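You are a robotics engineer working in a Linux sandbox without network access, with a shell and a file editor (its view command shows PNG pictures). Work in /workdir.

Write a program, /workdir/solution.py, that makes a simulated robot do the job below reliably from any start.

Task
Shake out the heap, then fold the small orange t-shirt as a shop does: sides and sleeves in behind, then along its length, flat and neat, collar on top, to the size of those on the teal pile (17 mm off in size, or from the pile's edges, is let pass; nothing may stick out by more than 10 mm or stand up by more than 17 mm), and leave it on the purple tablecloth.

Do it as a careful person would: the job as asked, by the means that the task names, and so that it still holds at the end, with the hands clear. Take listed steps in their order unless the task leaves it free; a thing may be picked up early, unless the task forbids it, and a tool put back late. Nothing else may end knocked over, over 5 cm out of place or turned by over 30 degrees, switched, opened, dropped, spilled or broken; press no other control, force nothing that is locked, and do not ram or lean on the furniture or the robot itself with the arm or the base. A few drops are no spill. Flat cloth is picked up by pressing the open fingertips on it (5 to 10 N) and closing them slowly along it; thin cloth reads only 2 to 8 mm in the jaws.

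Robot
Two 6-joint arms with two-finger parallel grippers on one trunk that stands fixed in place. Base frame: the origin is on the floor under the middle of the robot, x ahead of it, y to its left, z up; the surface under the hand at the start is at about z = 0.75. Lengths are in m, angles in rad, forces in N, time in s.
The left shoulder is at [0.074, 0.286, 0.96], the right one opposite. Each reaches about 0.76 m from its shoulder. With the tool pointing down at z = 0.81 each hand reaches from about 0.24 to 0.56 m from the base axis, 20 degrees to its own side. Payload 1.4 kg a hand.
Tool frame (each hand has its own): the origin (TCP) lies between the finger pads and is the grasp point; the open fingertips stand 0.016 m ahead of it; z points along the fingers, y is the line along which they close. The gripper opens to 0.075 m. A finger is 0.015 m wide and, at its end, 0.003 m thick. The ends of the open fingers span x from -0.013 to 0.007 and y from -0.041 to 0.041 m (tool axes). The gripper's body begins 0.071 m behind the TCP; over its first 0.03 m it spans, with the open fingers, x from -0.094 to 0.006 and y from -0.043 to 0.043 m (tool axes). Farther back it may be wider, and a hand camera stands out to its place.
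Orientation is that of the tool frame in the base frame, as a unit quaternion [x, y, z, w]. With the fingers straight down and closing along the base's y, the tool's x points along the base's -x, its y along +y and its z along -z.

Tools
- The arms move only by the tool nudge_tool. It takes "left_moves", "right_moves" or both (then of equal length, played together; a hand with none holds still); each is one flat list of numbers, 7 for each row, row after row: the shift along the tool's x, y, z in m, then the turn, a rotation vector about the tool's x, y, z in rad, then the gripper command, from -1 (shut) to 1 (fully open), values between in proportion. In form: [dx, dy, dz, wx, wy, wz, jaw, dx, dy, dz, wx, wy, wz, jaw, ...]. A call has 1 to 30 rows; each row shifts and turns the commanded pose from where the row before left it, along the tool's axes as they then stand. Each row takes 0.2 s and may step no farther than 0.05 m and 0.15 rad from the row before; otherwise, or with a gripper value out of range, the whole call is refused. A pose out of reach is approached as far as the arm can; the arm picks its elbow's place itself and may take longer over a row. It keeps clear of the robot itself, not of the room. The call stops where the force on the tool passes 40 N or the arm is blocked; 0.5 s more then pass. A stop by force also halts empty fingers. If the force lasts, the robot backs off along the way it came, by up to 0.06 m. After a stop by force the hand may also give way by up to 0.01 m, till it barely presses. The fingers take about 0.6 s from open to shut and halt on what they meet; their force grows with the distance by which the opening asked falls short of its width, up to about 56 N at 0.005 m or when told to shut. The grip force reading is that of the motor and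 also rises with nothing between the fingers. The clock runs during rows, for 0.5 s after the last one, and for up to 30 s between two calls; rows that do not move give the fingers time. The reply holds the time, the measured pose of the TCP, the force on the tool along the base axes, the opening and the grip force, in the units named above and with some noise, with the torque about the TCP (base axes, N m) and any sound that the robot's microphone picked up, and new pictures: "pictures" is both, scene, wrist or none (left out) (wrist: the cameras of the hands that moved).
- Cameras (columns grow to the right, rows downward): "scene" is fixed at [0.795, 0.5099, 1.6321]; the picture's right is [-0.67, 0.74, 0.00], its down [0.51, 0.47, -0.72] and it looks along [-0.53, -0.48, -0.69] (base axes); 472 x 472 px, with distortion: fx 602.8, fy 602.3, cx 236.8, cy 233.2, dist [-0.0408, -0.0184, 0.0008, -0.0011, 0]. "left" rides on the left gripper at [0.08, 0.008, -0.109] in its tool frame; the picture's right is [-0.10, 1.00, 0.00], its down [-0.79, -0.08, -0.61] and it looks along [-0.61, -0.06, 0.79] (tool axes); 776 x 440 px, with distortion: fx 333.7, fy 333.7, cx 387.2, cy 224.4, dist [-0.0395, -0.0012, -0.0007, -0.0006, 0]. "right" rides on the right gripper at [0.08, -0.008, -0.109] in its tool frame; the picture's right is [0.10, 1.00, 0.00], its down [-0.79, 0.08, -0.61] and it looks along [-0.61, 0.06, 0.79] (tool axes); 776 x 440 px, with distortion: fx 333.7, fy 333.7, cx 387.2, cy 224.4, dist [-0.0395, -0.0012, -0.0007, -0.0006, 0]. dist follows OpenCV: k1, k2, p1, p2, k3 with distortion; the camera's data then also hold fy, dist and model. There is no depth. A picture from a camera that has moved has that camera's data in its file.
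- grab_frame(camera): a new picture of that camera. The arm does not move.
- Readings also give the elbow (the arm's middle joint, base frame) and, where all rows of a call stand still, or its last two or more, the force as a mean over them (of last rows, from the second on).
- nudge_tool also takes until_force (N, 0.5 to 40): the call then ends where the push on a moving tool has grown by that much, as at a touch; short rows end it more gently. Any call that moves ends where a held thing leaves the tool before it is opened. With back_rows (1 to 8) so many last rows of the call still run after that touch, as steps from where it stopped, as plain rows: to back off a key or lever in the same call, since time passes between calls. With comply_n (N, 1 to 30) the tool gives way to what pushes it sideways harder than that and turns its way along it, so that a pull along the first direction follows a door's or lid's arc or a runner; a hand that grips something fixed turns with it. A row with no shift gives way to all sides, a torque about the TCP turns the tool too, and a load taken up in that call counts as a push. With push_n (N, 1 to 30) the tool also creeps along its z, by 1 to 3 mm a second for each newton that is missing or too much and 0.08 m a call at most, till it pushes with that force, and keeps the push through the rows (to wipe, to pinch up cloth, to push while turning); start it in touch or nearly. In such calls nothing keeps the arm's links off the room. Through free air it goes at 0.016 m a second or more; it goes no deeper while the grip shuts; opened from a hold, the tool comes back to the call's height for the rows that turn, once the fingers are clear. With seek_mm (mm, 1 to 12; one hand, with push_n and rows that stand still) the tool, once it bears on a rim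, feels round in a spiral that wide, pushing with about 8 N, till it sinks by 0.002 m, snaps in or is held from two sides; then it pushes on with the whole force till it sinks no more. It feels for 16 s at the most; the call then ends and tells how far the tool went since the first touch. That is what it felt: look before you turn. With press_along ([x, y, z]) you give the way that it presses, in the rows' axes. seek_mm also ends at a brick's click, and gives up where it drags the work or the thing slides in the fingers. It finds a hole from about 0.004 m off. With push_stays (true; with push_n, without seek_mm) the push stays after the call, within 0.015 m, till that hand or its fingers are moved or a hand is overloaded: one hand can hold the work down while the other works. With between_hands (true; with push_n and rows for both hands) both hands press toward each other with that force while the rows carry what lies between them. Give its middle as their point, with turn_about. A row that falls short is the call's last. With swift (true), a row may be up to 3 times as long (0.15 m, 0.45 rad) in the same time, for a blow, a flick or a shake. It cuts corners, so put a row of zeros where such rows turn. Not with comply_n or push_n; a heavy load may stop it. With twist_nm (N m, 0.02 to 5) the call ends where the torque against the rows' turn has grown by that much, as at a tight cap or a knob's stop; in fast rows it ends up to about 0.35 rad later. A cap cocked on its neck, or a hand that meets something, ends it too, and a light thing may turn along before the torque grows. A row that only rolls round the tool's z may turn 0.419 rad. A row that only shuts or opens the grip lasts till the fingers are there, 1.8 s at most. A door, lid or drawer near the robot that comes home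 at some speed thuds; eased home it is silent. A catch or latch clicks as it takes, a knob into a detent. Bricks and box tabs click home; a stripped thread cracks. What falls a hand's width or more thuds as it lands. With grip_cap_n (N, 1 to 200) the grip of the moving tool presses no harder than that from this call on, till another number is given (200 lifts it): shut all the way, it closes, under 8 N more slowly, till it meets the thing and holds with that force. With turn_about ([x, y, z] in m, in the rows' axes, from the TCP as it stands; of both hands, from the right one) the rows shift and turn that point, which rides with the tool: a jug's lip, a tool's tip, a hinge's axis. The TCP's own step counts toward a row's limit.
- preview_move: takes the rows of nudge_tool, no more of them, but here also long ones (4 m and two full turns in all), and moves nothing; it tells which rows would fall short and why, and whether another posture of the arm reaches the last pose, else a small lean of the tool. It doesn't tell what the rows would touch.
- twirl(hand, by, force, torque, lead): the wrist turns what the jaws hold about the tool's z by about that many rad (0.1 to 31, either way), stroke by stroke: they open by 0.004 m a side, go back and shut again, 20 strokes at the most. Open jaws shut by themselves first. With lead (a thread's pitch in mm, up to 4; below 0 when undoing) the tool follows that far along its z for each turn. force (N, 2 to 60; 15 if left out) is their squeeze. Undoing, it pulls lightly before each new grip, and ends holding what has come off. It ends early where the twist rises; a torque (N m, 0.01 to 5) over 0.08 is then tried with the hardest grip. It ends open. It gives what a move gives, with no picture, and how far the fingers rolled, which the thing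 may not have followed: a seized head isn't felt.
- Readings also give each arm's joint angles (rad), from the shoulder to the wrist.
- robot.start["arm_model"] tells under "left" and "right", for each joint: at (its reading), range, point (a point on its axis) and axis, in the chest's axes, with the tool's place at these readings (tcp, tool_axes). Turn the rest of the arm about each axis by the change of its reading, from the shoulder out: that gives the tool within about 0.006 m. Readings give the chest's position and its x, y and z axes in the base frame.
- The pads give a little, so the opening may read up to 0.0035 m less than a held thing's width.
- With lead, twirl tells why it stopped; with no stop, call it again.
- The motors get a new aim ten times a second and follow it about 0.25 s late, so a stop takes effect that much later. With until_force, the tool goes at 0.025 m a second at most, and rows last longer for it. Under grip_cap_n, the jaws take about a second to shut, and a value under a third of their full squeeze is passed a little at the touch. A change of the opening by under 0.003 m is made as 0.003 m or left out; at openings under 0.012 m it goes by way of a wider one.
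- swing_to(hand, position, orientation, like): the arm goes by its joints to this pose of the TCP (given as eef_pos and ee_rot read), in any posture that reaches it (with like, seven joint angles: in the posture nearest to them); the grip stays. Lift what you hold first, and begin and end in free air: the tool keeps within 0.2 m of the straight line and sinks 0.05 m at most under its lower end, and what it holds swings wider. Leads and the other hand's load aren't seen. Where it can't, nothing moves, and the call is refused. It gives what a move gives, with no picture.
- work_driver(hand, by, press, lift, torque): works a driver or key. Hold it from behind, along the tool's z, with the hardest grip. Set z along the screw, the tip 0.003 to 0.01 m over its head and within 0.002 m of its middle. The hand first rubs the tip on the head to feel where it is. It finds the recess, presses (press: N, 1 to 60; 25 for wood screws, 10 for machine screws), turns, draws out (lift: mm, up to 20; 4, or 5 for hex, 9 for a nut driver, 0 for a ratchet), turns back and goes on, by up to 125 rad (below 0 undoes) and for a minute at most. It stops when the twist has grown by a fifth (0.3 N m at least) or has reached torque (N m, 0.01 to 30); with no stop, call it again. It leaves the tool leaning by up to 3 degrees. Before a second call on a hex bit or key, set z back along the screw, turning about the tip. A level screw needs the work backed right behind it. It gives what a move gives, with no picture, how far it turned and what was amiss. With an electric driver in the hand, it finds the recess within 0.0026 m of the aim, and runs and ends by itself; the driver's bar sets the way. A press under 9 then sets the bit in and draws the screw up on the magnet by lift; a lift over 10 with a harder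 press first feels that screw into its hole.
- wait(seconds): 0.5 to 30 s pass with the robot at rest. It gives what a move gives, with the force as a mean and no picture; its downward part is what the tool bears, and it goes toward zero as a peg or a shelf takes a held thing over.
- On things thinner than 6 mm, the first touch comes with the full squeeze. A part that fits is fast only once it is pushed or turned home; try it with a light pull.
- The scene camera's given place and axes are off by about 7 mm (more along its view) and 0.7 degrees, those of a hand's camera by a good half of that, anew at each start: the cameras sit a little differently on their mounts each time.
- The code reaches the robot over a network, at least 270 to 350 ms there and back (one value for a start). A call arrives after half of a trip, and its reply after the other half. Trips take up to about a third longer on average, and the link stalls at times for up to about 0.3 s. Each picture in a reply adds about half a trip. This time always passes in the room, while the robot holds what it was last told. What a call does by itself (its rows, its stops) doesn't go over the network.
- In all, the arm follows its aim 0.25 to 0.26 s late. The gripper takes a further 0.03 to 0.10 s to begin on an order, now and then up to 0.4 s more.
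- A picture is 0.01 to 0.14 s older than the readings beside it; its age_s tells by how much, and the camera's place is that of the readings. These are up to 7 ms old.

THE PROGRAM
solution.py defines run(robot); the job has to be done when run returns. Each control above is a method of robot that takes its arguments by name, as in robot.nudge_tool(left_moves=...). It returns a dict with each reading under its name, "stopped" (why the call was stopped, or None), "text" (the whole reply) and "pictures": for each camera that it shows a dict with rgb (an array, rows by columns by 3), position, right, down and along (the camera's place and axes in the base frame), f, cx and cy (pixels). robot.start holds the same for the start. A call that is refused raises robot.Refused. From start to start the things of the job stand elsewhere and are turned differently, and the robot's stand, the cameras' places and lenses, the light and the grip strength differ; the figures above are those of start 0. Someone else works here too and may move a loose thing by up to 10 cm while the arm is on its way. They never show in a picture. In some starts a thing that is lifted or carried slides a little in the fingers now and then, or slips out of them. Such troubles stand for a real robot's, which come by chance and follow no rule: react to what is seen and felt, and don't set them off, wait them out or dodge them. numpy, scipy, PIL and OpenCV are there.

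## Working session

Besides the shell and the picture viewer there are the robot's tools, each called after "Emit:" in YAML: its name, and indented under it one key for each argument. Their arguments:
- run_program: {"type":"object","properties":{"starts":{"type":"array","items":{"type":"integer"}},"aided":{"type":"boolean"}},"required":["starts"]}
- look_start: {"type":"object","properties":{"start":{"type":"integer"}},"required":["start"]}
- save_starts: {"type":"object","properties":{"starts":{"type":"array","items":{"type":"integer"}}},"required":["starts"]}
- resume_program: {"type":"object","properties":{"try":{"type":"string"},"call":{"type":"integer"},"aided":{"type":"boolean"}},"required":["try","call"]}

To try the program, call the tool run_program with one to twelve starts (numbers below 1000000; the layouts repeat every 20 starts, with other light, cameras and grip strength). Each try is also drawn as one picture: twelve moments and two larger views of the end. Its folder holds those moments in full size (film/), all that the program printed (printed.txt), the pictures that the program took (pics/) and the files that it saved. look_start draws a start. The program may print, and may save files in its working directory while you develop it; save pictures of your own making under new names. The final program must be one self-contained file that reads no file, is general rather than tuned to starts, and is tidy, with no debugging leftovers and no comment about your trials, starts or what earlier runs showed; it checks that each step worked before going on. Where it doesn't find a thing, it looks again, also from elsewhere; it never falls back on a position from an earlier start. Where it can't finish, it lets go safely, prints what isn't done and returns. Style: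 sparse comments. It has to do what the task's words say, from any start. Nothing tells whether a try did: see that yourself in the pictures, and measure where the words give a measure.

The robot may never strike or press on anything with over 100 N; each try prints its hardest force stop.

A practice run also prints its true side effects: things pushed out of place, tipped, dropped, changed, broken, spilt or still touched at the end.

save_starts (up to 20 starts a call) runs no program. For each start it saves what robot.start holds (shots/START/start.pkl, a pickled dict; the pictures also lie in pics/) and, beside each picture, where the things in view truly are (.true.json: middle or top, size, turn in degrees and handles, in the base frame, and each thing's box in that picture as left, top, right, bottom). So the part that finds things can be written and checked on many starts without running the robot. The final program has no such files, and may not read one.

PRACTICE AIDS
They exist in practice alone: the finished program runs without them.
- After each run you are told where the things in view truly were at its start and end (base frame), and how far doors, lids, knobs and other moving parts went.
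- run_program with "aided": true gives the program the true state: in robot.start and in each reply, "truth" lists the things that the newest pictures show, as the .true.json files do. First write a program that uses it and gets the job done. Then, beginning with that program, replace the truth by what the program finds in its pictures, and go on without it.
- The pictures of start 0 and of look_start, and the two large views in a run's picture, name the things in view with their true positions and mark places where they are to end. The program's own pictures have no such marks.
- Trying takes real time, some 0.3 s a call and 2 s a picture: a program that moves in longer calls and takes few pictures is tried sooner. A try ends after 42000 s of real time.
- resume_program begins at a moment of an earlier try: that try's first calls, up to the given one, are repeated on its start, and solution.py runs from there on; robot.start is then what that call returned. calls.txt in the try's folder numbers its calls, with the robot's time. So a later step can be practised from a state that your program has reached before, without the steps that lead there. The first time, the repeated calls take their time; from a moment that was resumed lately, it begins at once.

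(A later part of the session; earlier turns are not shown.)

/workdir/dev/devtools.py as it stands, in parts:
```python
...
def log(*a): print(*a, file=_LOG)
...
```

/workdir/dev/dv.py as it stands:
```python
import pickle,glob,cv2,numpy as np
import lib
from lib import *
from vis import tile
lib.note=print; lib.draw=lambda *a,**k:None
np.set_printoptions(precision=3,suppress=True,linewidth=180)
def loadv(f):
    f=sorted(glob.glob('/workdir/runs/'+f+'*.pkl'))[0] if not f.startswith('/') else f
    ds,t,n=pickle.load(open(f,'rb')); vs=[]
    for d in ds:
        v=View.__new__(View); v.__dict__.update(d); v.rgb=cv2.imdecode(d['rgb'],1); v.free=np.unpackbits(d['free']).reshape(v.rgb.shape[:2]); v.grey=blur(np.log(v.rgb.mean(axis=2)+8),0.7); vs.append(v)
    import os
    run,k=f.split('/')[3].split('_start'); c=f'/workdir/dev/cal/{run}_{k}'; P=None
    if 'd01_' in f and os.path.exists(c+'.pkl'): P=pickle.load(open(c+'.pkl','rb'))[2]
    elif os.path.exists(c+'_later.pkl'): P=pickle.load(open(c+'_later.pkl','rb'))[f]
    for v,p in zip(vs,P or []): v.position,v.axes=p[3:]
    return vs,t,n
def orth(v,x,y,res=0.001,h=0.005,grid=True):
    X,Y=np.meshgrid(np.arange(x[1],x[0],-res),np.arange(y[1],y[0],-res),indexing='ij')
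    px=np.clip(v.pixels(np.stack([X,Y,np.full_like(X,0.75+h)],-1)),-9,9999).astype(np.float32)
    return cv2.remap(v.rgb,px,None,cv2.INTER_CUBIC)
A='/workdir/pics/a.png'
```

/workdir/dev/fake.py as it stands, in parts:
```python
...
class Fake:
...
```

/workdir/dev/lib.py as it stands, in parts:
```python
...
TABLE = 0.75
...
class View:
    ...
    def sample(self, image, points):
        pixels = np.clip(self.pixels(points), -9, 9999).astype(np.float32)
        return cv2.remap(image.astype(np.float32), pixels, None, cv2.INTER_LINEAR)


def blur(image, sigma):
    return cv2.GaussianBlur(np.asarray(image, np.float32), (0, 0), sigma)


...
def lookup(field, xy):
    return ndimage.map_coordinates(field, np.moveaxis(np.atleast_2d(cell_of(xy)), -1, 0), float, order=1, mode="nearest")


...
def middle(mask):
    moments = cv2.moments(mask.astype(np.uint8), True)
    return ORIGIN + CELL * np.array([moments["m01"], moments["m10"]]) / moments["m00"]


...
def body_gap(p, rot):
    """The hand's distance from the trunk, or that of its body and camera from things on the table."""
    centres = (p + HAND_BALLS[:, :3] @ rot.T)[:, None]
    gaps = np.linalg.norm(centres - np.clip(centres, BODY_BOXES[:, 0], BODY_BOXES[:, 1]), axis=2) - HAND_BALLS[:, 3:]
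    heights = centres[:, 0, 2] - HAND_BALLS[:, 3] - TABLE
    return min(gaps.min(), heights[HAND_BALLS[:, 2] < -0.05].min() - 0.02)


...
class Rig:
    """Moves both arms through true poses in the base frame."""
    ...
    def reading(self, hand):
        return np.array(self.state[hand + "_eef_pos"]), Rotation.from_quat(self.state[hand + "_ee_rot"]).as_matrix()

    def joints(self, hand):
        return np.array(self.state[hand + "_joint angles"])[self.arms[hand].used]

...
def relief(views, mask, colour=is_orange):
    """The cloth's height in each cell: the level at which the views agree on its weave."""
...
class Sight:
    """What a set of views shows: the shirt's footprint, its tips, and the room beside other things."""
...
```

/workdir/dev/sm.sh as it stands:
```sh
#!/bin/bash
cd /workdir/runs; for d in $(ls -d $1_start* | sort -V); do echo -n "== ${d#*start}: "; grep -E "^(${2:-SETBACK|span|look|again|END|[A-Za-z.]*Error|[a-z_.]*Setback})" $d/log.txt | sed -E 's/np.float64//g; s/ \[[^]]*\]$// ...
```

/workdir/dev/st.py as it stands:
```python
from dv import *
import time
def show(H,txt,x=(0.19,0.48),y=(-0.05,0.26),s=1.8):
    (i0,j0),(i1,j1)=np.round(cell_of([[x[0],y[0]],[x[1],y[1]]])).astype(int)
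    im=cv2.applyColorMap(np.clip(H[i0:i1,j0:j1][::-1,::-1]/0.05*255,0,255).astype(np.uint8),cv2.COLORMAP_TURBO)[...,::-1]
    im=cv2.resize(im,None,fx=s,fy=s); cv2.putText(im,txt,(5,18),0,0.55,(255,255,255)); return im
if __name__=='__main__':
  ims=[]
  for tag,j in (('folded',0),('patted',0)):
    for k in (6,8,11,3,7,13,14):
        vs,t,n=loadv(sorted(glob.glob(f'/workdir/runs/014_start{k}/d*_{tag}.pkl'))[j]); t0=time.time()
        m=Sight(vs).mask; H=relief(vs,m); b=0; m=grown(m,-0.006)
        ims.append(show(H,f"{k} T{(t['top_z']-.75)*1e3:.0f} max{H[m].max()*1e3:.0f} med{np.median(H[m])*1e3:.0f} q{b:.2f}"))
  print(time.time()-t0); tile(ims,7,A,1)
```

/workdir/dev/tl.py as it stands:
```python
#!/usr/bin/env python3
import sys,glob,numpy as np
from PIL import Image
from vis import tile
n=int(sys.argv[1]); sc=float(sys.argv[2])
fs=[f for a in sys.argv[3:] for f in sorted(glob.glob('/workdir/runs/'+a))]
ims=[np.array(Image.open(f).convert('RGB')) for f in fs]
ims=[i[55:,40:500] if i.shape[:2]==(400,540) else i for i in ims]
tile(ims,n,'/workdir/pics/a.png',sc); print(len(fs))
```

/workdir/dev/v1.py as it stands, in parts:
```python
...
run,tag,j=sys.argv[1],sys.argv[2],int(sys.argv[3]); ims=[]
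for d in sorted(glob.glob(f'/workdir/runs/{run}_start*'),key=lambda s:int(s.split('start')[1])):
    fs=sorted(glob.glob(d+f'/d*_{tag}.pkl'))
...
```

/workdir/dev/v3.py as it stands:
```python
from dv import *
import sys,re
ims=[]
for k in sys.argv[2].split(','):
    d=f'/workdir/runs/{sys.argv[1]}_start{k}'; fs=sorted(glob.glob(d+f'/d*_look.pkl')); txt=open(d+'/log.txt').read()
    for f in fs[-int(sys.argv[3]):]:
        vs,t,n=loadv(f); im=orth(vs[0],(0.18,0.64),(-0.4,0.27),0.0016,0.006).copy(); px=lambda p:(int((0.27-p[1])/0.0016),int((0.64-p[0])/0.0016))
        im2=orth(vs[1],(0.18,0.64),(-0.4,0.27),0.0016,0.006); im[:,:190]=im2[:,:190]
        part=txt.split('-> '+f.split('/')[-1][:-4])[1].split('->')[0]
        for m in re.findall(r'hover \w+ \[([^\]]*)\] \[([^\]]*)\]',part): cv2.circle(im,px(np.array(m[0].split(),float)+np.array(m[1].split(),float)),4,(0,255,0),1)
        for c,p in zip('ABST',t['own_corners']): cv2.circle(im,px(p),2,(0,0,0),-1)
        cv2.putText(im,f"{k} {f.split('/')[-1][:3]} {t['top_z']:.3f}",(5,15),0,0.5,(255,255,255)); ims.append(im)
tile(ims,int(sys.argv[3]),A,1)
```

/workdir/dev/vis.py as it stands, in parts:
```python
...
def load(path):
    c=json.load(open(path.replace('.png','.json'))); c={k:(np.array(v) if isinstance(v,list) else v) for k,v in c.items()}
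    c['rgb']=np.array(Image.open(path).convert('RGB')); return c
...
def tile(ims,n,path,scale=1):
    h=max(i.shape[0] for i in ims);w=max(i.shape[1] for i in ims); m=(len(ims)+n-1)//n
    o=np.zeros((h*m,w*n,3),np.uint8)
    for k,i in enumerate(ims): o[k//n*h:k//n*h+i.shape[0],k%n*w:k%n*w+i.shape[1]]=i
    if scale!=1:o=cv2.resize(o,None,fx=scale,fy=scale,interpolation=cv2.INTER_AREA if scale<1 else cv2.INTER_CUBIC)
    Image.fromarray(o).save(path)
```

```bash
cd /workdir/dev; for d in $(ls -d ../runs/015_start* | sort -V); do echo -n "== ${d#*start}: "; grep -E "^(SETBACK|look|flaw|span)" $d/log.txt | sed -E 's/ \[[^]]*\]$//; s/look //; s/ creased (True|False)//; s/ print False//; s/ print True/P/; s/ open [0-9.]*//; s/span.*/S/' | cut -c1-60 | tr '\n' ';'; echo; done; grep -n -m1 -B8 -A3 "^SETBACK.*\(force\|N\)" ../runs/015_start11/log.txt | cut -c1-330; python3 v3.py 015 4,6,8,10,7,13 4
```

```text
== 2: 0.354 0.18;S;0.951 0.82;S;0.852 0.67;S;0.92P 0.7;0.945 0.84;0.97P 0.9;0.971 0.76;flaw neck 0.090 [0.237 0.245];0.966P 0.88;0.957 0.75;flaw neck 0.091 [0.242 0.238];0.941P 0.85;0.953 0.72;flaw neck 0.096 [0.217 0.228];0.943P 0.82;
== 3: 0.345 0.17;S;0.819P 0.69;S;0.934P 0.75;S;0.92 0.63;0.899P 0.8;0.959 0.89;0.966P 0.9;0.969 0.76;flaw neck 0.098 [0.235 0.244];0.954P 0.89;0.964 0.76;flaw neck 0.102 [0.232 0.242];0.924P 0.82;0.903 0.85;
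== 4: 0.406 0.19;S;0.931 0.68;S;0.889 0.6;0.826 0.73;S;0.881 0.56;S;0.966 0.69;0.939 0.89;0.957P 0.94;0.953 0.77;flaw neck 0.103 [0.227 0.24 ];0.958P 0.92;0.954 0.77;flaw neck 0.107 [0.234 0.239];0.948P 0.89;
== 5: 0.407 0.19;S;0.96P 0.7;0.897 0.8;0.955P 0.91;0.963 0.75;flaw neck 0.092 [0.227 0.242];0.92P 0.87;0.944 0.89;0.938P 0.86;0.887 0.78;0.847 0.64;S;0.927P 0.68;S;0.94P 0.79;
== 6: 0.393 0.19;S;0.947 0.76;S;0.954 0.64;0.85 0.71;S;0.899 0.53;0.953P 0.9;0.963 0.79;flaw neck 0.088 [0.24 0.25];0.961P 0.91;0.943 0.8;flaw neck 0.092 [0.231 0.263];0.946P 0.9;0.964 0.78;flaw neck 0.088 [0.249 0.241];0.965P 0.89;
== 7: 0.366 0.18;S;0.959 0.83;S;0.951 0.77;S;0.922 0.62;0.841P 0.68;S;0.84 0.5;S;0.889 0.62;S;0.924P 0.69;0.955 0.89;0.952P 0.92;0.954 0.8;flaw neck 0.097 [0.251 0.245];0.964P 0.93;
== 8: 0.377 0.19;S;0.933P 0.67;0.901 0.8;0.915P 0.97;0.964 0.79;flaw neck 0.095 [0.248 0.252];0.953P 0.9;0.937 0.79;flaw neck 0.092 [0.268 0.255];0.856P 0.7;S;0.892 0.68;S;0.864 0.63;0.949P 0.87;0.932 0.73;flaw neck 0.081 [0.224 0.224];
== 9: 0.38 0.18;S;0.876 0.65;S;0.895 0.63;0.949P 0.85;0.954 0.95;0.96P 0.95;0.94 0.73;flaw neck 0.092 [0.189 0.243];0.942P 0.87;0.937 0.76;flaw neck 0.091 [0.228 0.258];0.921P 0.82;0.884 0.84;0.894P 0.83;
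== 10: 0.421 0.19;S;0.945 0.76;S;0.957 0.62;0.865 0.77;0.952P 0.91;0.96 0.78;flaw neck 0.090 [0.236 0.247];0.957P 0.9;0.976 0.78;flaw neck 0.097 [0.238 0.25 ];0.956P 0.9;0.97 0.73;flaw neck 0.094 [0.215 0.23 ];0.945P 0.86;0.966 0.76;flaw neck 0.100 [0.238 0.245];
== 11: 0.375 0.19;S;0.924P 0.68;0.938 0.87;0.958P 0.97;0.96 0.77;flaw neck 0.090 [0.238 0.241];0.949P 0.91;SETBACK a pose was out of reach;SETBACK stopped in row 27 (left hand): the force on the tool;SETBACK stopped in row 3 (left hand): the force on the tool ;SETBACK stopped in row 3 (left hand): the force on the tool ;SETBACK stopped in row 3 (left hand): the force on the tool ;SETBACK stopped in row 3 (left hand): the force on the tool ;SETBACK stopped in row 3 (left hand): the force on the tool ;
== 13: 0.355 0.17;S;0.938 0.86;S;0.773 0.46;S;0.949 0.64;0.932 0.85;0.965P 0.91;0.952 0.78;flaw neck 0.094 [0.231 0.246];0.963P 0.91;0.966 0.76;flaw neck 0.097 [0.238 0.247];0.959P 0.9;0.964 0.76;flaw neck 0.100 [0.235 0.243];0.953P 0.89;
== 14: 0.373 0.19;S;0.938P 0.74;0.937 0.87;0.967P 0.95;0.941 0.73;flaw neck 0.093 [0.197 0.238];0.957P 0.92;0.948 0.75;flaw neck 0.093 [0.231 0.241];0.958P 0.94;0.963 0.77;flaw neck 0.103 [0.241 0.242];0.932P 0.89;0.955 0.75;flaw neck 0.103 [0.229 0.241];0.904P 0.82;
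237-  hang 0.369 0.373
238-#142 [ 2162| 344.9] nudge  left_moves=7 right_moves=7 | l [0.732 0.144 1.123] F=[-6.6, 2.5, -1.9] w=3.2 g=44.4 | r [ 0.732 -0.222  1.138] F=[-4.4, 0.6, -0.8] w=3.5 g=42.4
239-#143 [ 2168|   0.0] grab_  camera=scene taken
240-      truth [[0.761, 0.152, 1.089], [0.723, 0.162, 0.915], [0.735, -0.128, 0.786], [0.785, -0.174, 1.013]] [0.763, -0.242, 1.013] 0.16 1.126
241-#144 [ 2217| 349.8] nudge  left_moves=17 right_moves=17 | l [0.258 0.131 0.775] F=[3.5, -2.4, 5.6] w=2.9 g=43.4 | r [ 0.265 -0.229  0.776] F=[2.6, -0.7, 1.8] w=3.5 g=41.6
242-#145 [ 2241| 351.9] nudge  right_moves=1 left_moves=1 | l [0.262 0.13  0.776] F=[0.9, -0.4, -0.6] w=30.1 g=0.1 | r [ 0.259 -0.231  0.775] F=[1.3, -0.1, -1.2] w=30.4 g=0.3 left hand out of reach, approached as far as the arm can: row 1 (row 1: the arm can't take that pose from this posture; short by 0.0 m and 0.052 rad)
243-SETBACK a pose was out of reach
244-#146 [ 2320| 358.5] nudge  left_moves=27 right_moves=27 | l [0.392 0.192 1.288] F=[0.1, -18.9, -2.1] w=1.9 g=59.7 | r [ 0.338 -0.299  1.165] F=[0.6, 20.9, 5.9] w=3.5 g=59.9 stops so far: 1, the hardest at 46 N stopped in row 27 (left hand): the force on the tool passed its limit at 46 N (the readings are from after the stop)
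245:SETBACK stopped in row 27 (left hand): the force on the tool passed its limit at 46 N (the readings are from after the stop); the commanded pose is now the measured one
246-#147 [ 2331| 360.0] nudge  left_moves=3 right_moves=3 | l [0.396 0.19  1.297] F=[-4.0, -23.8, -8.3] w=1.9 g=59.5 | r [ 0.337 -0.304  1.17 ] F=[0.8, 20.4, 6.4] w=3.5 g=60.1 stops so far: 2, the hardest at 50 N stopped in row 3 (left hand): the force on the tool passed its limit at 50 N (the readings are from after the stop); 
247-SETBACK stopped in row 3 (left hand): the force on the tool passed its limit at 50 N (the readings are from after the stop); the commanded pose is now the measured one
248-#148 [ 2342| 361.4] nudge  left_moves=3 right_moves=3 | l [0.396 0.189 1.3  ] F=[-0.1, -21.7, -2.7] w=1.9 g=60.1 | r [ 0.335 -0.305  1.173] F=[1.1, 19.3, 7.0] w=3.5 g=60.0 stops so far: 3, the hardest at 51 N stopped in row 3 (left hand): the force on the tool passed its limit at 51 N (the readings are from after the stop); 
```

View /workdir/pics/a.png

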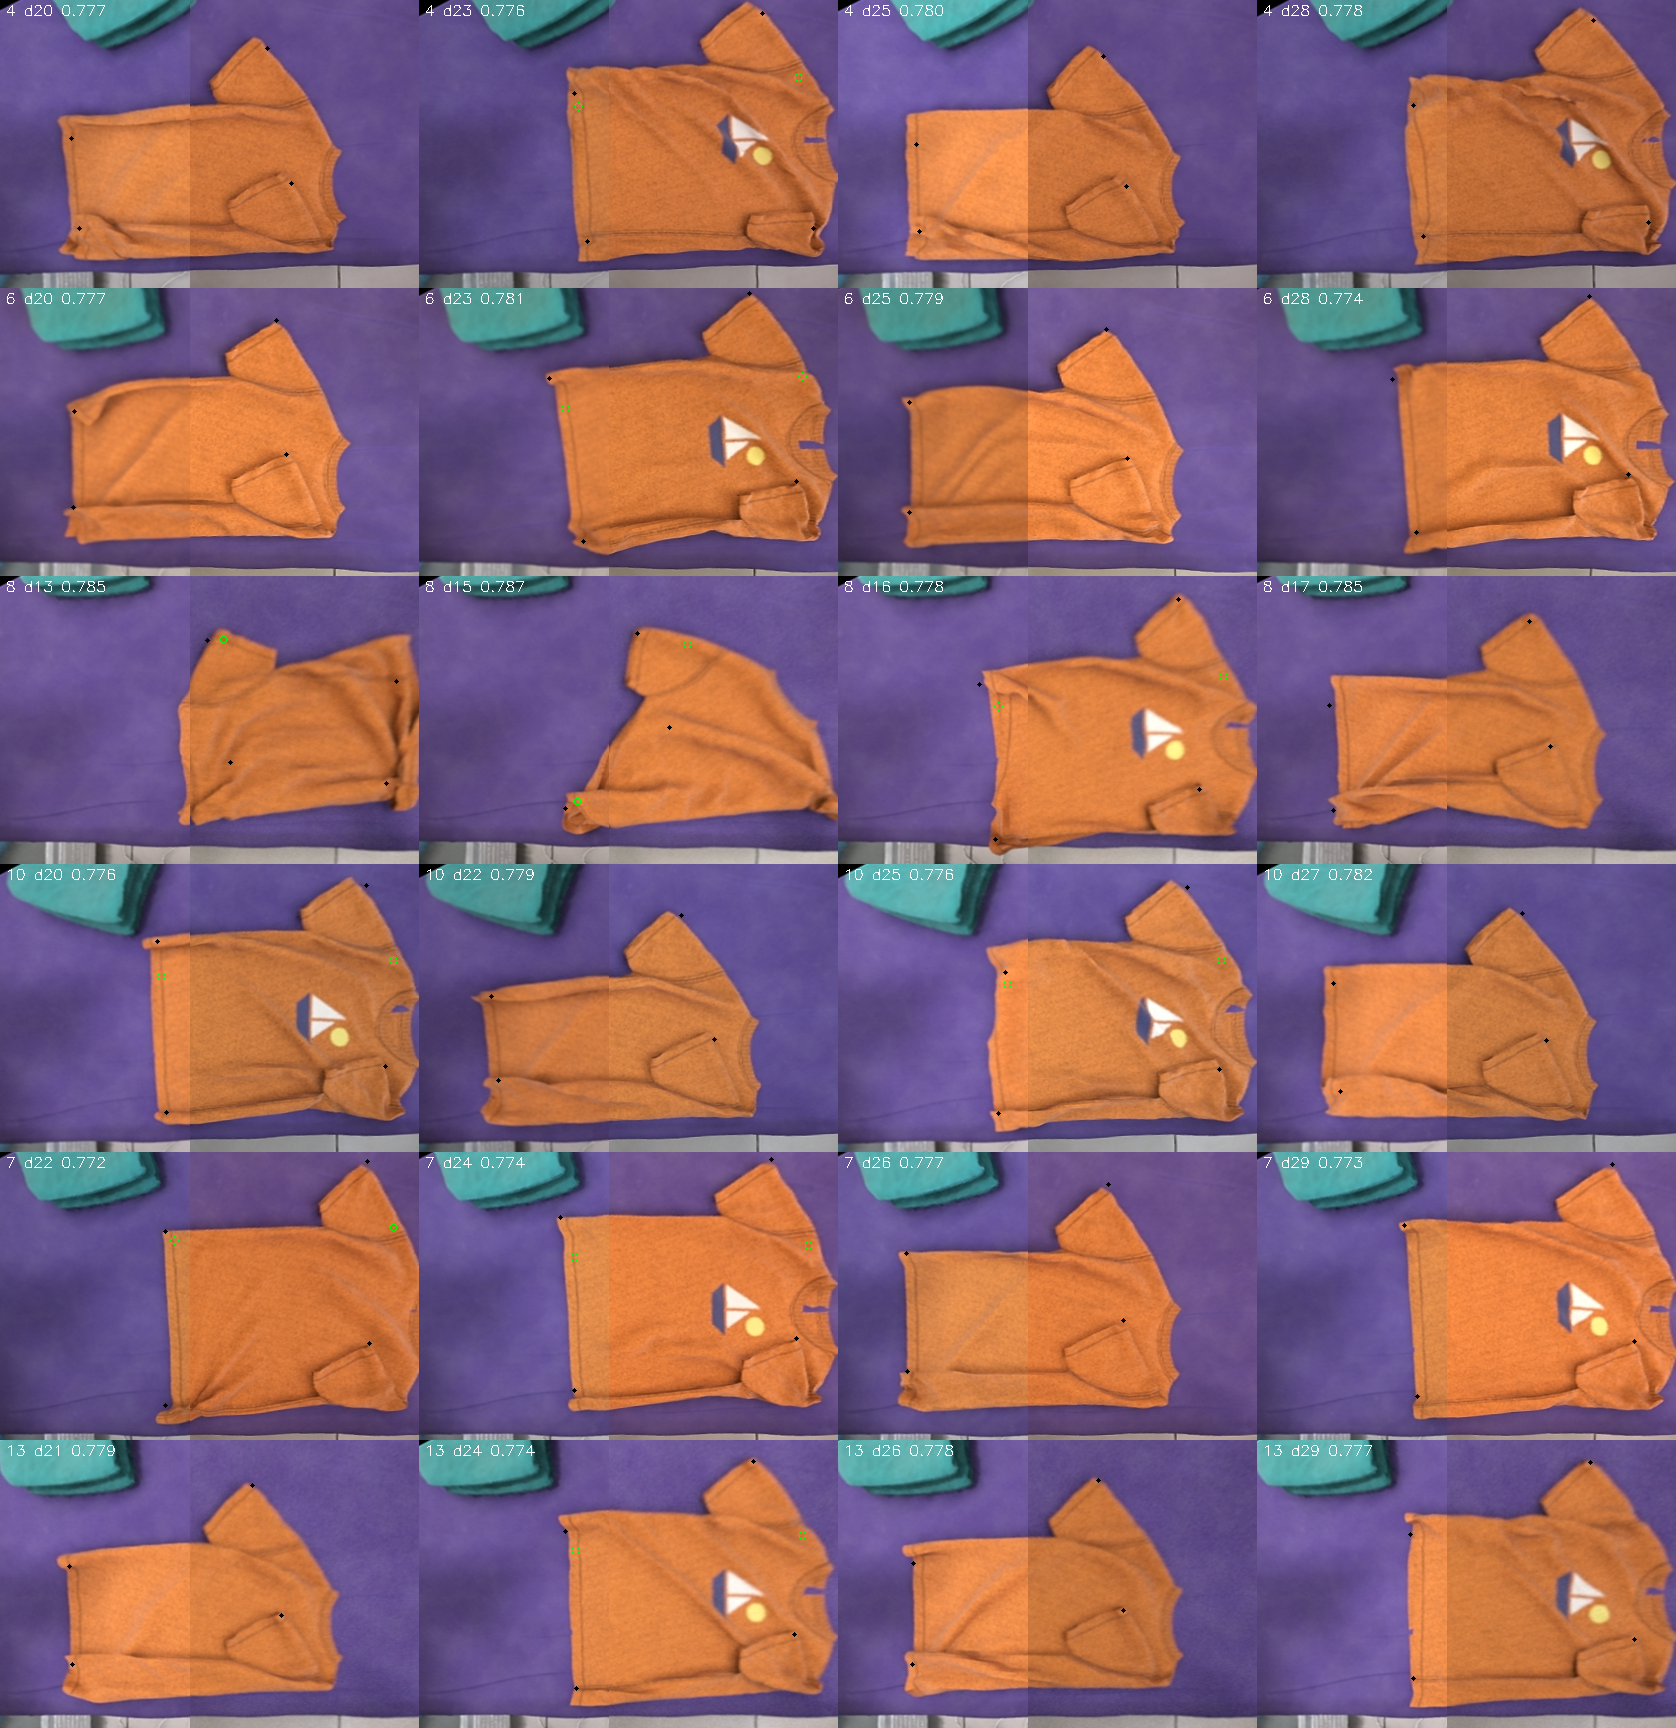

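```bash
cd /workdir/dev; cat > t_roll.py <<'E'
from dv import *
import sys,re
for k in sys.argv[2:]:
    d=f'/workdir/runs/{sys.argv[1]}_start{k}'; txt=open(d+'/log.txt').read(); o=k+' '+' '.join(re.findall(r"'(?:taut|drag|wide)': ([\d.]+)",txt))+':'; prev=''
    for f in sorted(glob.glob(d+'/d*_look.pkl')):
        part=txt.split('-> '+f.split('/')[-1][:-4])[1].split('\nlook')[0]
        if 'lengthwise' in prev:
            vs,t,n=loadv(f); S=Sight(vs); c=S.border[np.argmax(S.border@[0.6,0.8]-10*(S.border[:,1]<S.middle[1]+0.12))]; A_=max(t['own_corners'][:2])
            yaw=re.findall(r'hover left.*yaw (-?\d+)',prev)[-1]; w=re.findall(r'l \[[^|]*w=([\d.]+)',prev.split('lengthwise')[1])[0]
            fl=re.findall(r'flaw neck \S+ \[.*?\] \[(.*?)\]',part)
            o+=f" | y{yaw} w{w} {'P' if S.printed else 'b'} {1000*(c[0]-A_[0]):.0f}"+(' h'+'/'.join('%.0f'%(1000*float(x)) for x in fl[0].split()[::2]) if fl else '')
        prev=part
    print(o)
E
python3 t_roll.py 015 4 10 5 13 6 11 > /tmp/a.txt & python3 t_roll.py 015 7 14 8 3 9 2 > /tmp/b.txt; wait; cat /tmp/a.txt /tmp/b.txt; python3 - <<'E'
from dv import *
from fake import Fake
rec={r[0]:r for r in pickle.load(open('/workdir/runs/015_start11/rec.pkl','rb'))}; rig=Rig(Fake(11)); rig.state=rec[145][4]
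print(rig.joints('left'),rig.arms['left'].limits.T,pickle.load(open('/workdir/runs/015_start11/cal.pkl','rb'))['left'][:6],body_gap(*rig.reading('left')))
E
grep -B3 "^lengthwise" ../runs/015_start11/log.txt | grep -c .; grep "hover left" ../runs/015_start11/log.txt | tail -1; ./tl.py 4 0.9 '015_start10/s*hang*' | tail -1
```

```text
4 0.012 0.03 0.175: | y-79 w3.5 b 19 | y-76 w3.0 b 34 | y-74 w2.8 P 23 | y83 w2.5 b 34 h4/16 | y-88 w2.3 P 35 | y80 w2.8 b 47 h4/16 | y-89 w2.8 P 38
10 0.004 0.03 0.15: | y-69 w2.8 b 1 | y-71 w3.0 P -7 | y82 w3.6 b -2 h4/12 | y-89 w3.2 P 6 | y82 w3.2 b 9 h4/22 | y-91 w2.8 P -2 | y83 w2.8 b 4 h4/20 | y-84 w2.8 P 37 | y-81 w3.8 b 23 h4/18
5 0.004 0.03 0.175: | y-24 w3.7 b 5 | y-73 w3.7 P 10 | y-72 w3.2 b 10 h6/18 | y-86 w2.6 P 30 | y-80 w3.3 b 36 | y-80 w3.0 P 40 | y-78 w2.7 b 52 | y-80 w3.3 b 58
13 0.012 0.03 0.15: | y58 w2.8 b -2 | y-89 w3.2 P -4 | y-86 w3.0 b 10 h4/14 | y-88 w3.6 P 16 | y82 w2.8 b 19 h4/18 | y-86 w3.2 P 21 | y-85 w2.4 b 27 h4/20 | y-87 w2.4 P 29
6 0.012 0.048 0.15: | y-68 w3.7 b 32 | y-60 w3.0 P -6 | y-86 w3.3 b 1 h4/14 | y-89 w3.0 P -6 | y-84 w2.6 b 9 h4/16 | y-82 w3.0 P 4 | y-84 w3.0 b 8 h4/18 | y-85 w3.0 P 12
11 0.012 0.048 0.175: | y-76 w2.9 b -2 | y-79 w3.2 P -2 | y87 w3.2 b -0 h4/18 | y-89 w2.6 P 11
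7 0.004 0.048 0.15: | y-72 w3.3 P 7 | y-64 w3.0 b -1 | y-88 w2.7 P -5 | y83 w3.3 b 1 h4/16 | y-89 w2.4 P 2
14 0.004 0.048 0.175: | y-91 w2.9 b -6 | y-79 w2.9 P 6 | y81 w3.2 b -16 h6/24 | y-86 w3.2 P 11 | y-82 w2.9 b 9 h6/20 | y-91 w2.9 P 19 | y80 w2.9 b 22 h4/18 | y-89 w2.9 P 29 | y77 w2.9 b 27 h6/20 | y-88 w2.9 P 41
8 0.004 0 0.175: | y-77 w3.4 b 6 | y-72 w2.6 P 20 | y87 w2.9 b 24 h4/14 | y-88 w3.6 P 30 | y-81 w2.2 b 40 h6/28 | y-95 w3.0 P 85 | y52 w2.7 P 20 | y-81 w1.8 b 43 h4/22
3 0.012 0 0.15: | y-73 w3.9 P 2 | y-74 w2.8 b 8 | y-76 w2.8 P 10 | y81 w3.1 b 28 h6/18 | y-88 w2.5 P 29 | y72 w2.8 b 42 h6/18 | y-88 w3.1 P 33 | y80 w2.5 b 53
9 0.012 0 0.175: | y-86 w3.2 P 13 | y-84 w3.1 b 2 | y-78 w3.4 P 27 | y-82 w2.3 b 9 h4/20 | y-77 w3.2 P 32 | y-81 w3.2 b -1 h6/22 | y-78 w2.9 P 42 | y-84 w2.9 b 36 | y-79 w2.9 P 68
2 0.004 0 0.15: | y-91 w4.3 b 4 | y-86 w2.9 P 3 | y83 w3.0 b 10 h4/18 | y-87 w2.9 P 27 | y85 w2.7 b 24 h6/20 | y-91 w2.9 P 29 | y-80 w4.0 b 32 h6/20 | y-89 w3.2 P 39
[ 0.827  0.358  2.307  0.403  1.604 -0.679] [[-2.583 -1.536  0.035 -1.536  0.035 -2.059]
 [ 3.019  2.059  3.054  1.536  3.107  2.059]] [ 0.01  -0.005  0.001  0.014 -0.006  0.004] 0.038576738753070314
24
  hover left [0.453 0.006] [-0.004  0.   ] 0.98 yaw -75 out 105 lean 10
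11
```

View /workdir/pics/a.png

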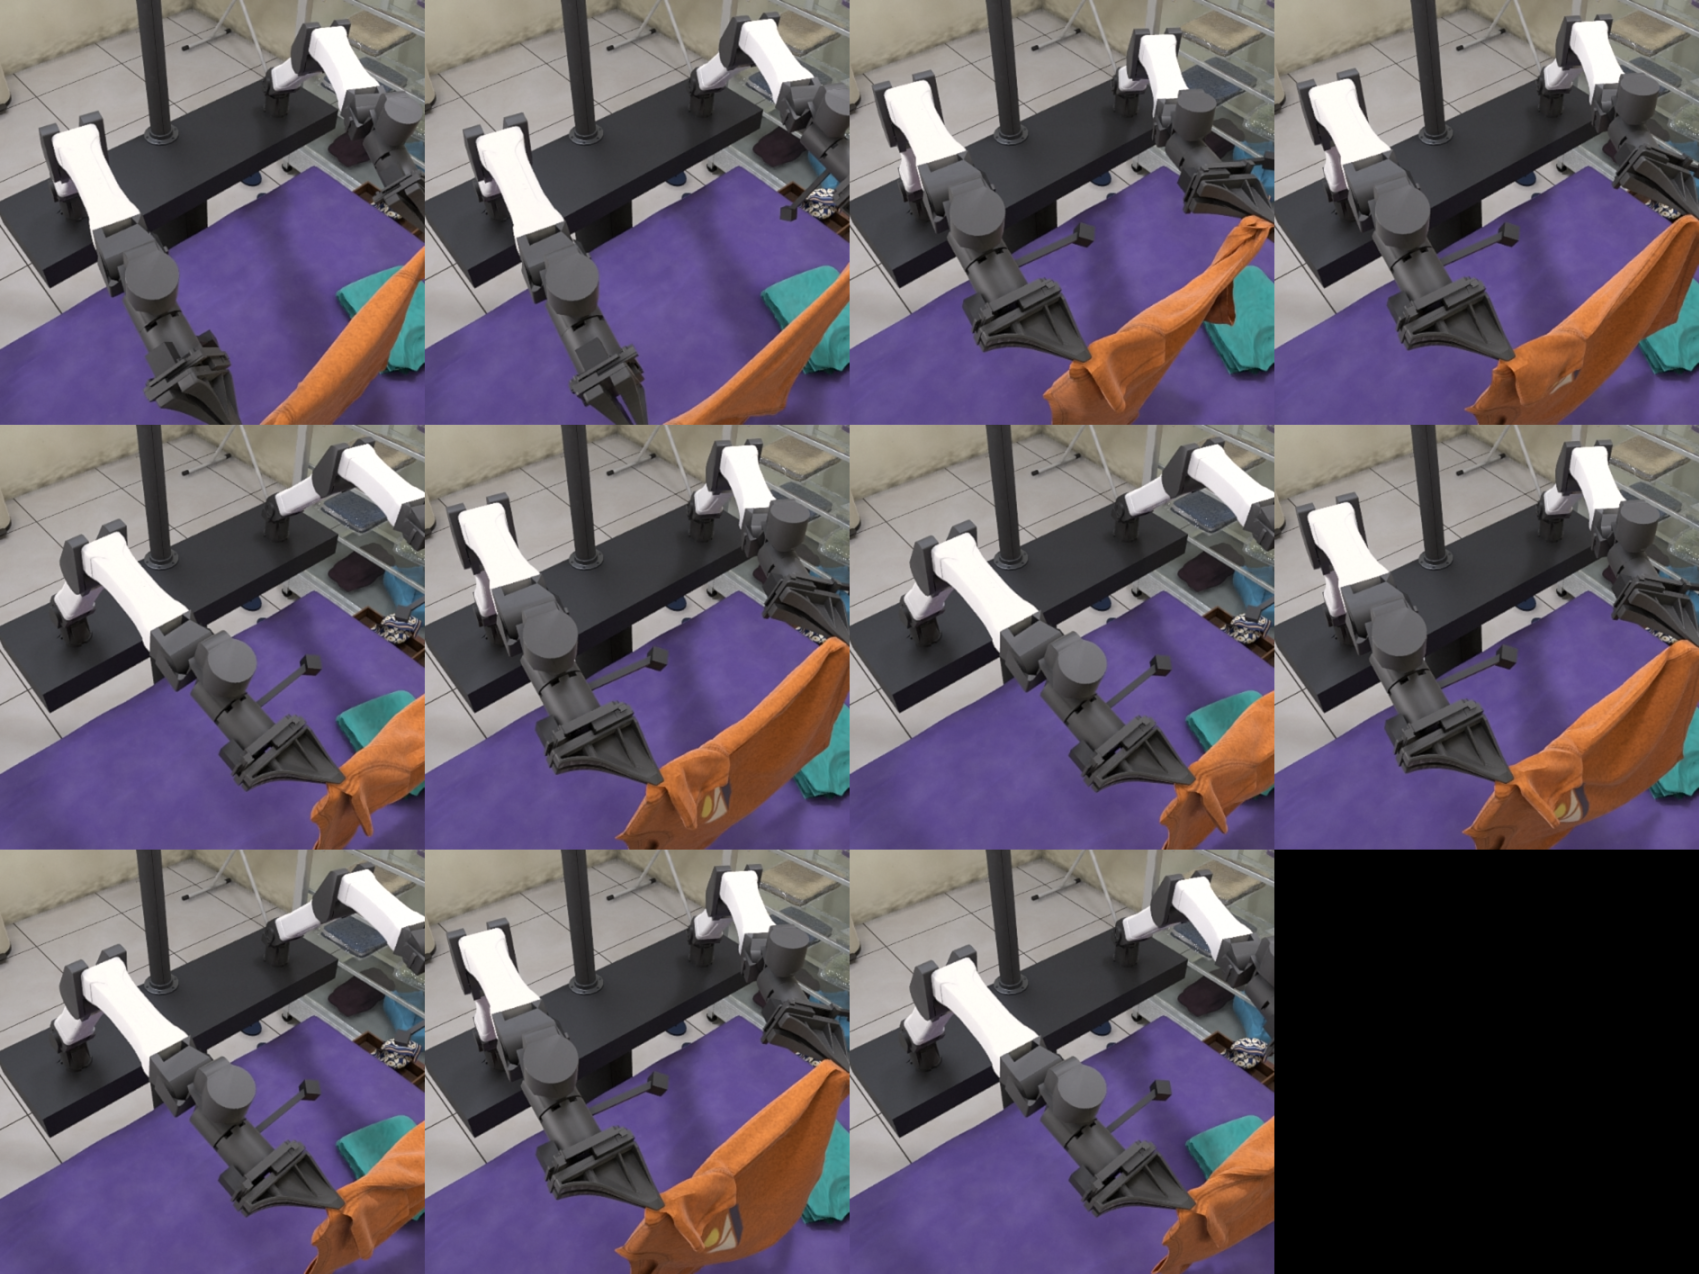

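```bash
cd /workdir/dev; cat > v4.py <<'E'
from dv import *
import sys,re
ims=[]
for k in sys.argv[2].split(','):
    k,a,b=k.split(':'); d=f'/workdir/runs/{sys.argv[1]}_start{k}'; fs=sorted(glob.glob(d+f'/d*_look.pkl')); txt=open(d+'/log.txt').read()
    for f in fs[int(a):int(b)]:
        vs,t,n=loadv(f); r=0.0025; im=orth(vs[0],(0.16,0.68),(-0.55,0.25),r,0.006).copy(); px=lambda p:(int((0.25-p[1])/r),int((0.68-p[0])/r))
        part=txt.split('-> '+f.split('/')[-1][:-4])[1].split('->')[0]
        for m in re.findall(r'hover (\w+) \[([^\]]*)\] \[([^\]]*)\]',part): cv2.circle(im,px(np.array(m[1].split(),float)+np.array(m[2].split(),float)),4,(0,255,0) if m[0]=='left' else (0,255,255),1)
        for c,p in zip('ABST',t['own_corners'] if t else []): cv2.putText(im,c,px(p),0,0.4,(0,0,0))
        cv2.putText(im,f"{k} {f.split('/')[-1][:3]}",(5,15),0,0.5,(255,255,255)); ims.append(im)
tile(ims,int(sys.argv[3]),A,1)
E
python3 v4.py 015 7:1:8,4:1:6,6:1:5,2:1:4,3:1:4,13:1:4 5
```

```text
(no output)
```

View /workdir/pics/a.png

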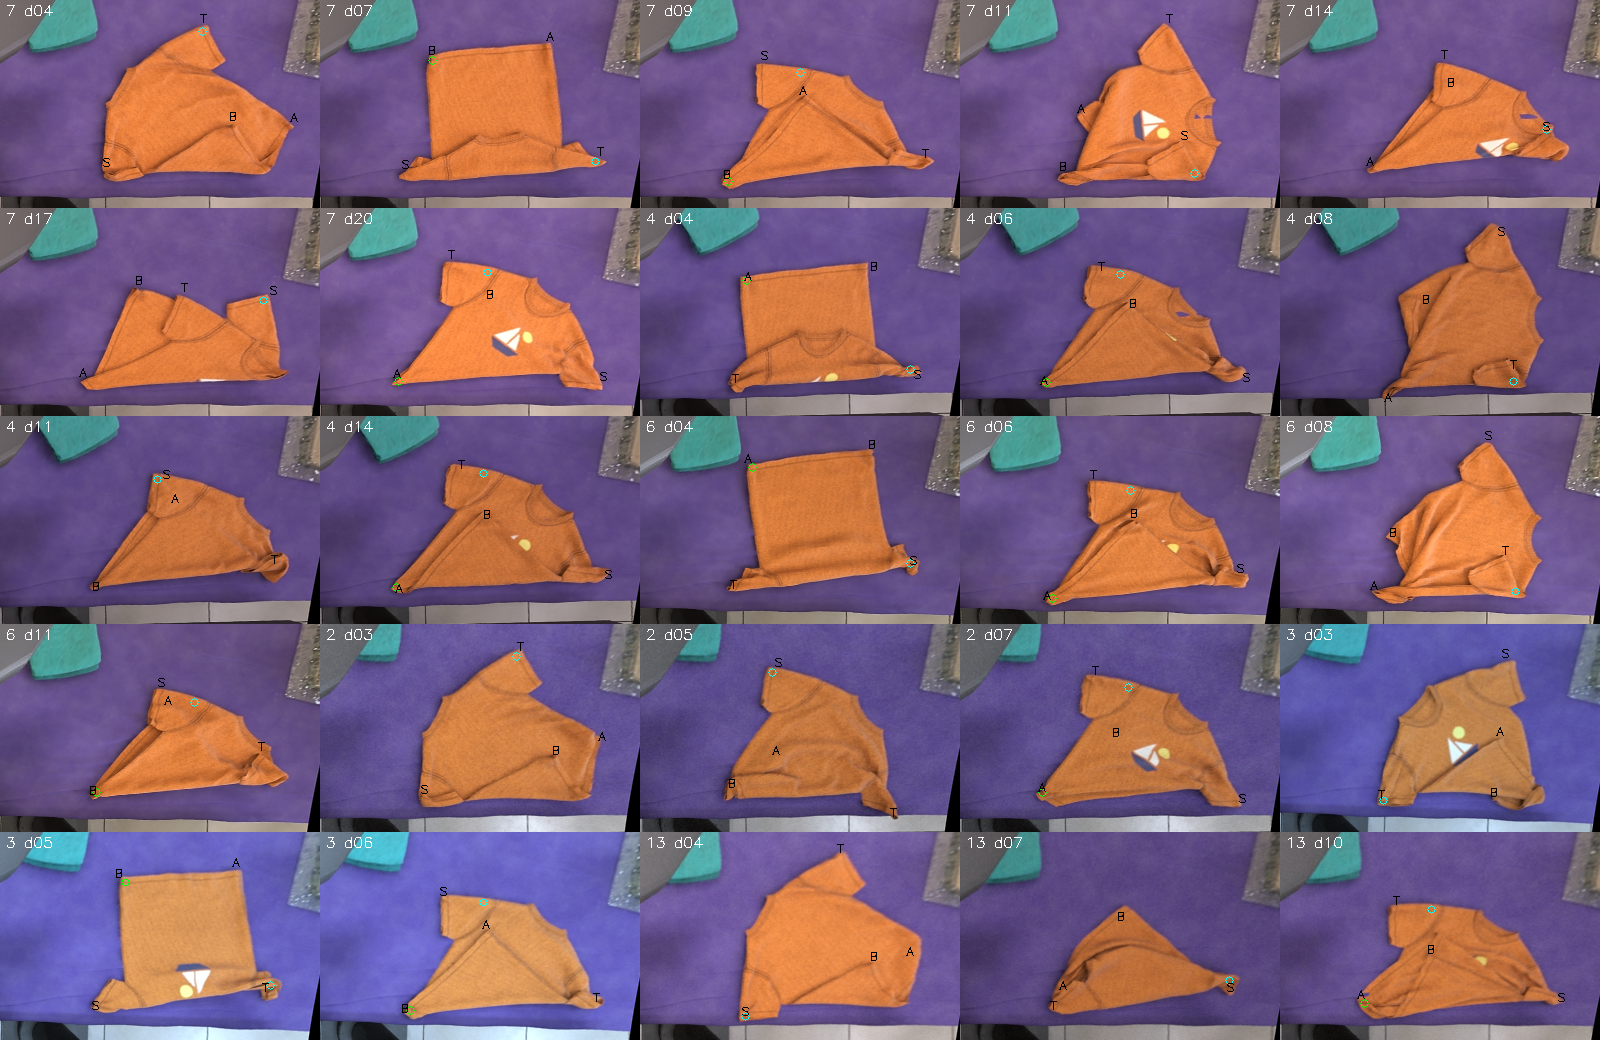

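```bash
cd /workdir/dev; cat > v5.py <<'E'
from st import *
import sys
run,tag,j=sys.argv[1],sys.argv[2],int(sys.argv[3]); ims=[]; X=(0.2,float(sys.argv[4])); Y=(float(sys.argv[5]),0.22); r=float(sys.argv[6])
for d in sorted(glob.glob(f'/workdir/runs/{run}_start*'),key=lambda s:int(s.split('start')[1])):
    fs=sorted(glob.glob(d+f'/d*_{tag}.pkl'))
    if not fs or (len(sys.argv)>8 and d.split('start')[1] not in sys.argv[8].split(',')): continue
    vs,t,n=loadv(fs[j]); S=Sight(vs); H=relief(vs,S.mask)
    xx,yy=np.meshgrid(np.arange(X[1],X[0],-r),np.arange(Y[1],Y[0],-r),indexing='ij'); xy=np.dstack([xx,yy]); h=lookup(blur(H,1),xy); P=np.dstack([xy,TABLE+h]); tot=w=0
    for v in vs[2:]:
        d_=v.position-P; k=v.sample(cv2.erode(np.pad(v.free[1:-1,1:-1],1),np.ones((9,9))),P)*(d_[...,2]/np.linalg.norm(d_,axis=2))**60; c=v.sample(v.rgb,P); m=(k>0)&(h>0.003)
        if m.any(): tot=tot+k[...,None]*c*np.array([215,125,60])/np.median(c[m],axis=0); w=w+k[...,None]
    im=np.clip(tot/(w+1e-30),0,255).astype(np.uint8); cv2.putText(im,d.split('start')[-1]+(' %.3f'%t['top_z'] if t else ''),(5,15),0,0.5,(255,255,255))
    hm=cv2.applyColorMap(np.clip(h/0.05*255,0,255).astype(np.uint8),cv2.COLORMAP_TURBO)[...,::-1]
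    ims.append(np.concatenate([im,hm],0))
tile(ims,int(sys.argv[7]),A,1)
E
python3 v5.py 015 laid 0 0.6 -0.3 0.002 6; for k in 11 6 7 4; do grep -A4 "^  hang" ../runs/015_start$k/log.txt | grep -A1 "moves=\(1[5-9]\|2.\) " | grep -o "l \[[^]]*\]\|r \[[^]]*\]" | tail -8 | tr '\n' ' '; echo; done
```

```text
l [ 0.248 -0.011  0.775] r [ 0.258 -0.348  0.776] l [0.252 0.137 0.775] r [ 0.261 -0.231  0.777] l [ 0.247 -0.008  0.777] r [ 0.256 -0.354  0.775] l [0.258 0.131 0.775] r [ 0.265 -0.229  0.776] 
l [0.247 0.143 0.776] r [ 0.26  -0.234  0.775] l [0.241 0.004 0.775] r [ 0.253 -0.352  0.774] l [0.242 0.141 0.78 ] r [ 0.253 -0.233  0.78 ] l [0.241 0.006 0.776] r [ 0.248 -0.349  0.774] 
l [ 0.241 -0.014  0.771] r [ 0.248 -0.357  0.774] l [ 0.25  -0.016  0.775] r [ 0.247 -0.356  0.774] l [0.253 0.124 0.776] r [ 0.257 -0.235  0.779] l [ 0.243 -0.016  0.773] r [ 0.247 -0.358  0.777] 
l [0.237 0.132 0.779] r [ 0.229 -0.239  0.774] l [ 0.233 -0.012  0.774] r [ 0.223 -0.345  0.777] l [0.238 0.131 0.778] r [ 0.227 -0.24   0.775] l [ 0.231 -0.009  0.773] r [ 0.223 -0.344  0.775] 
```

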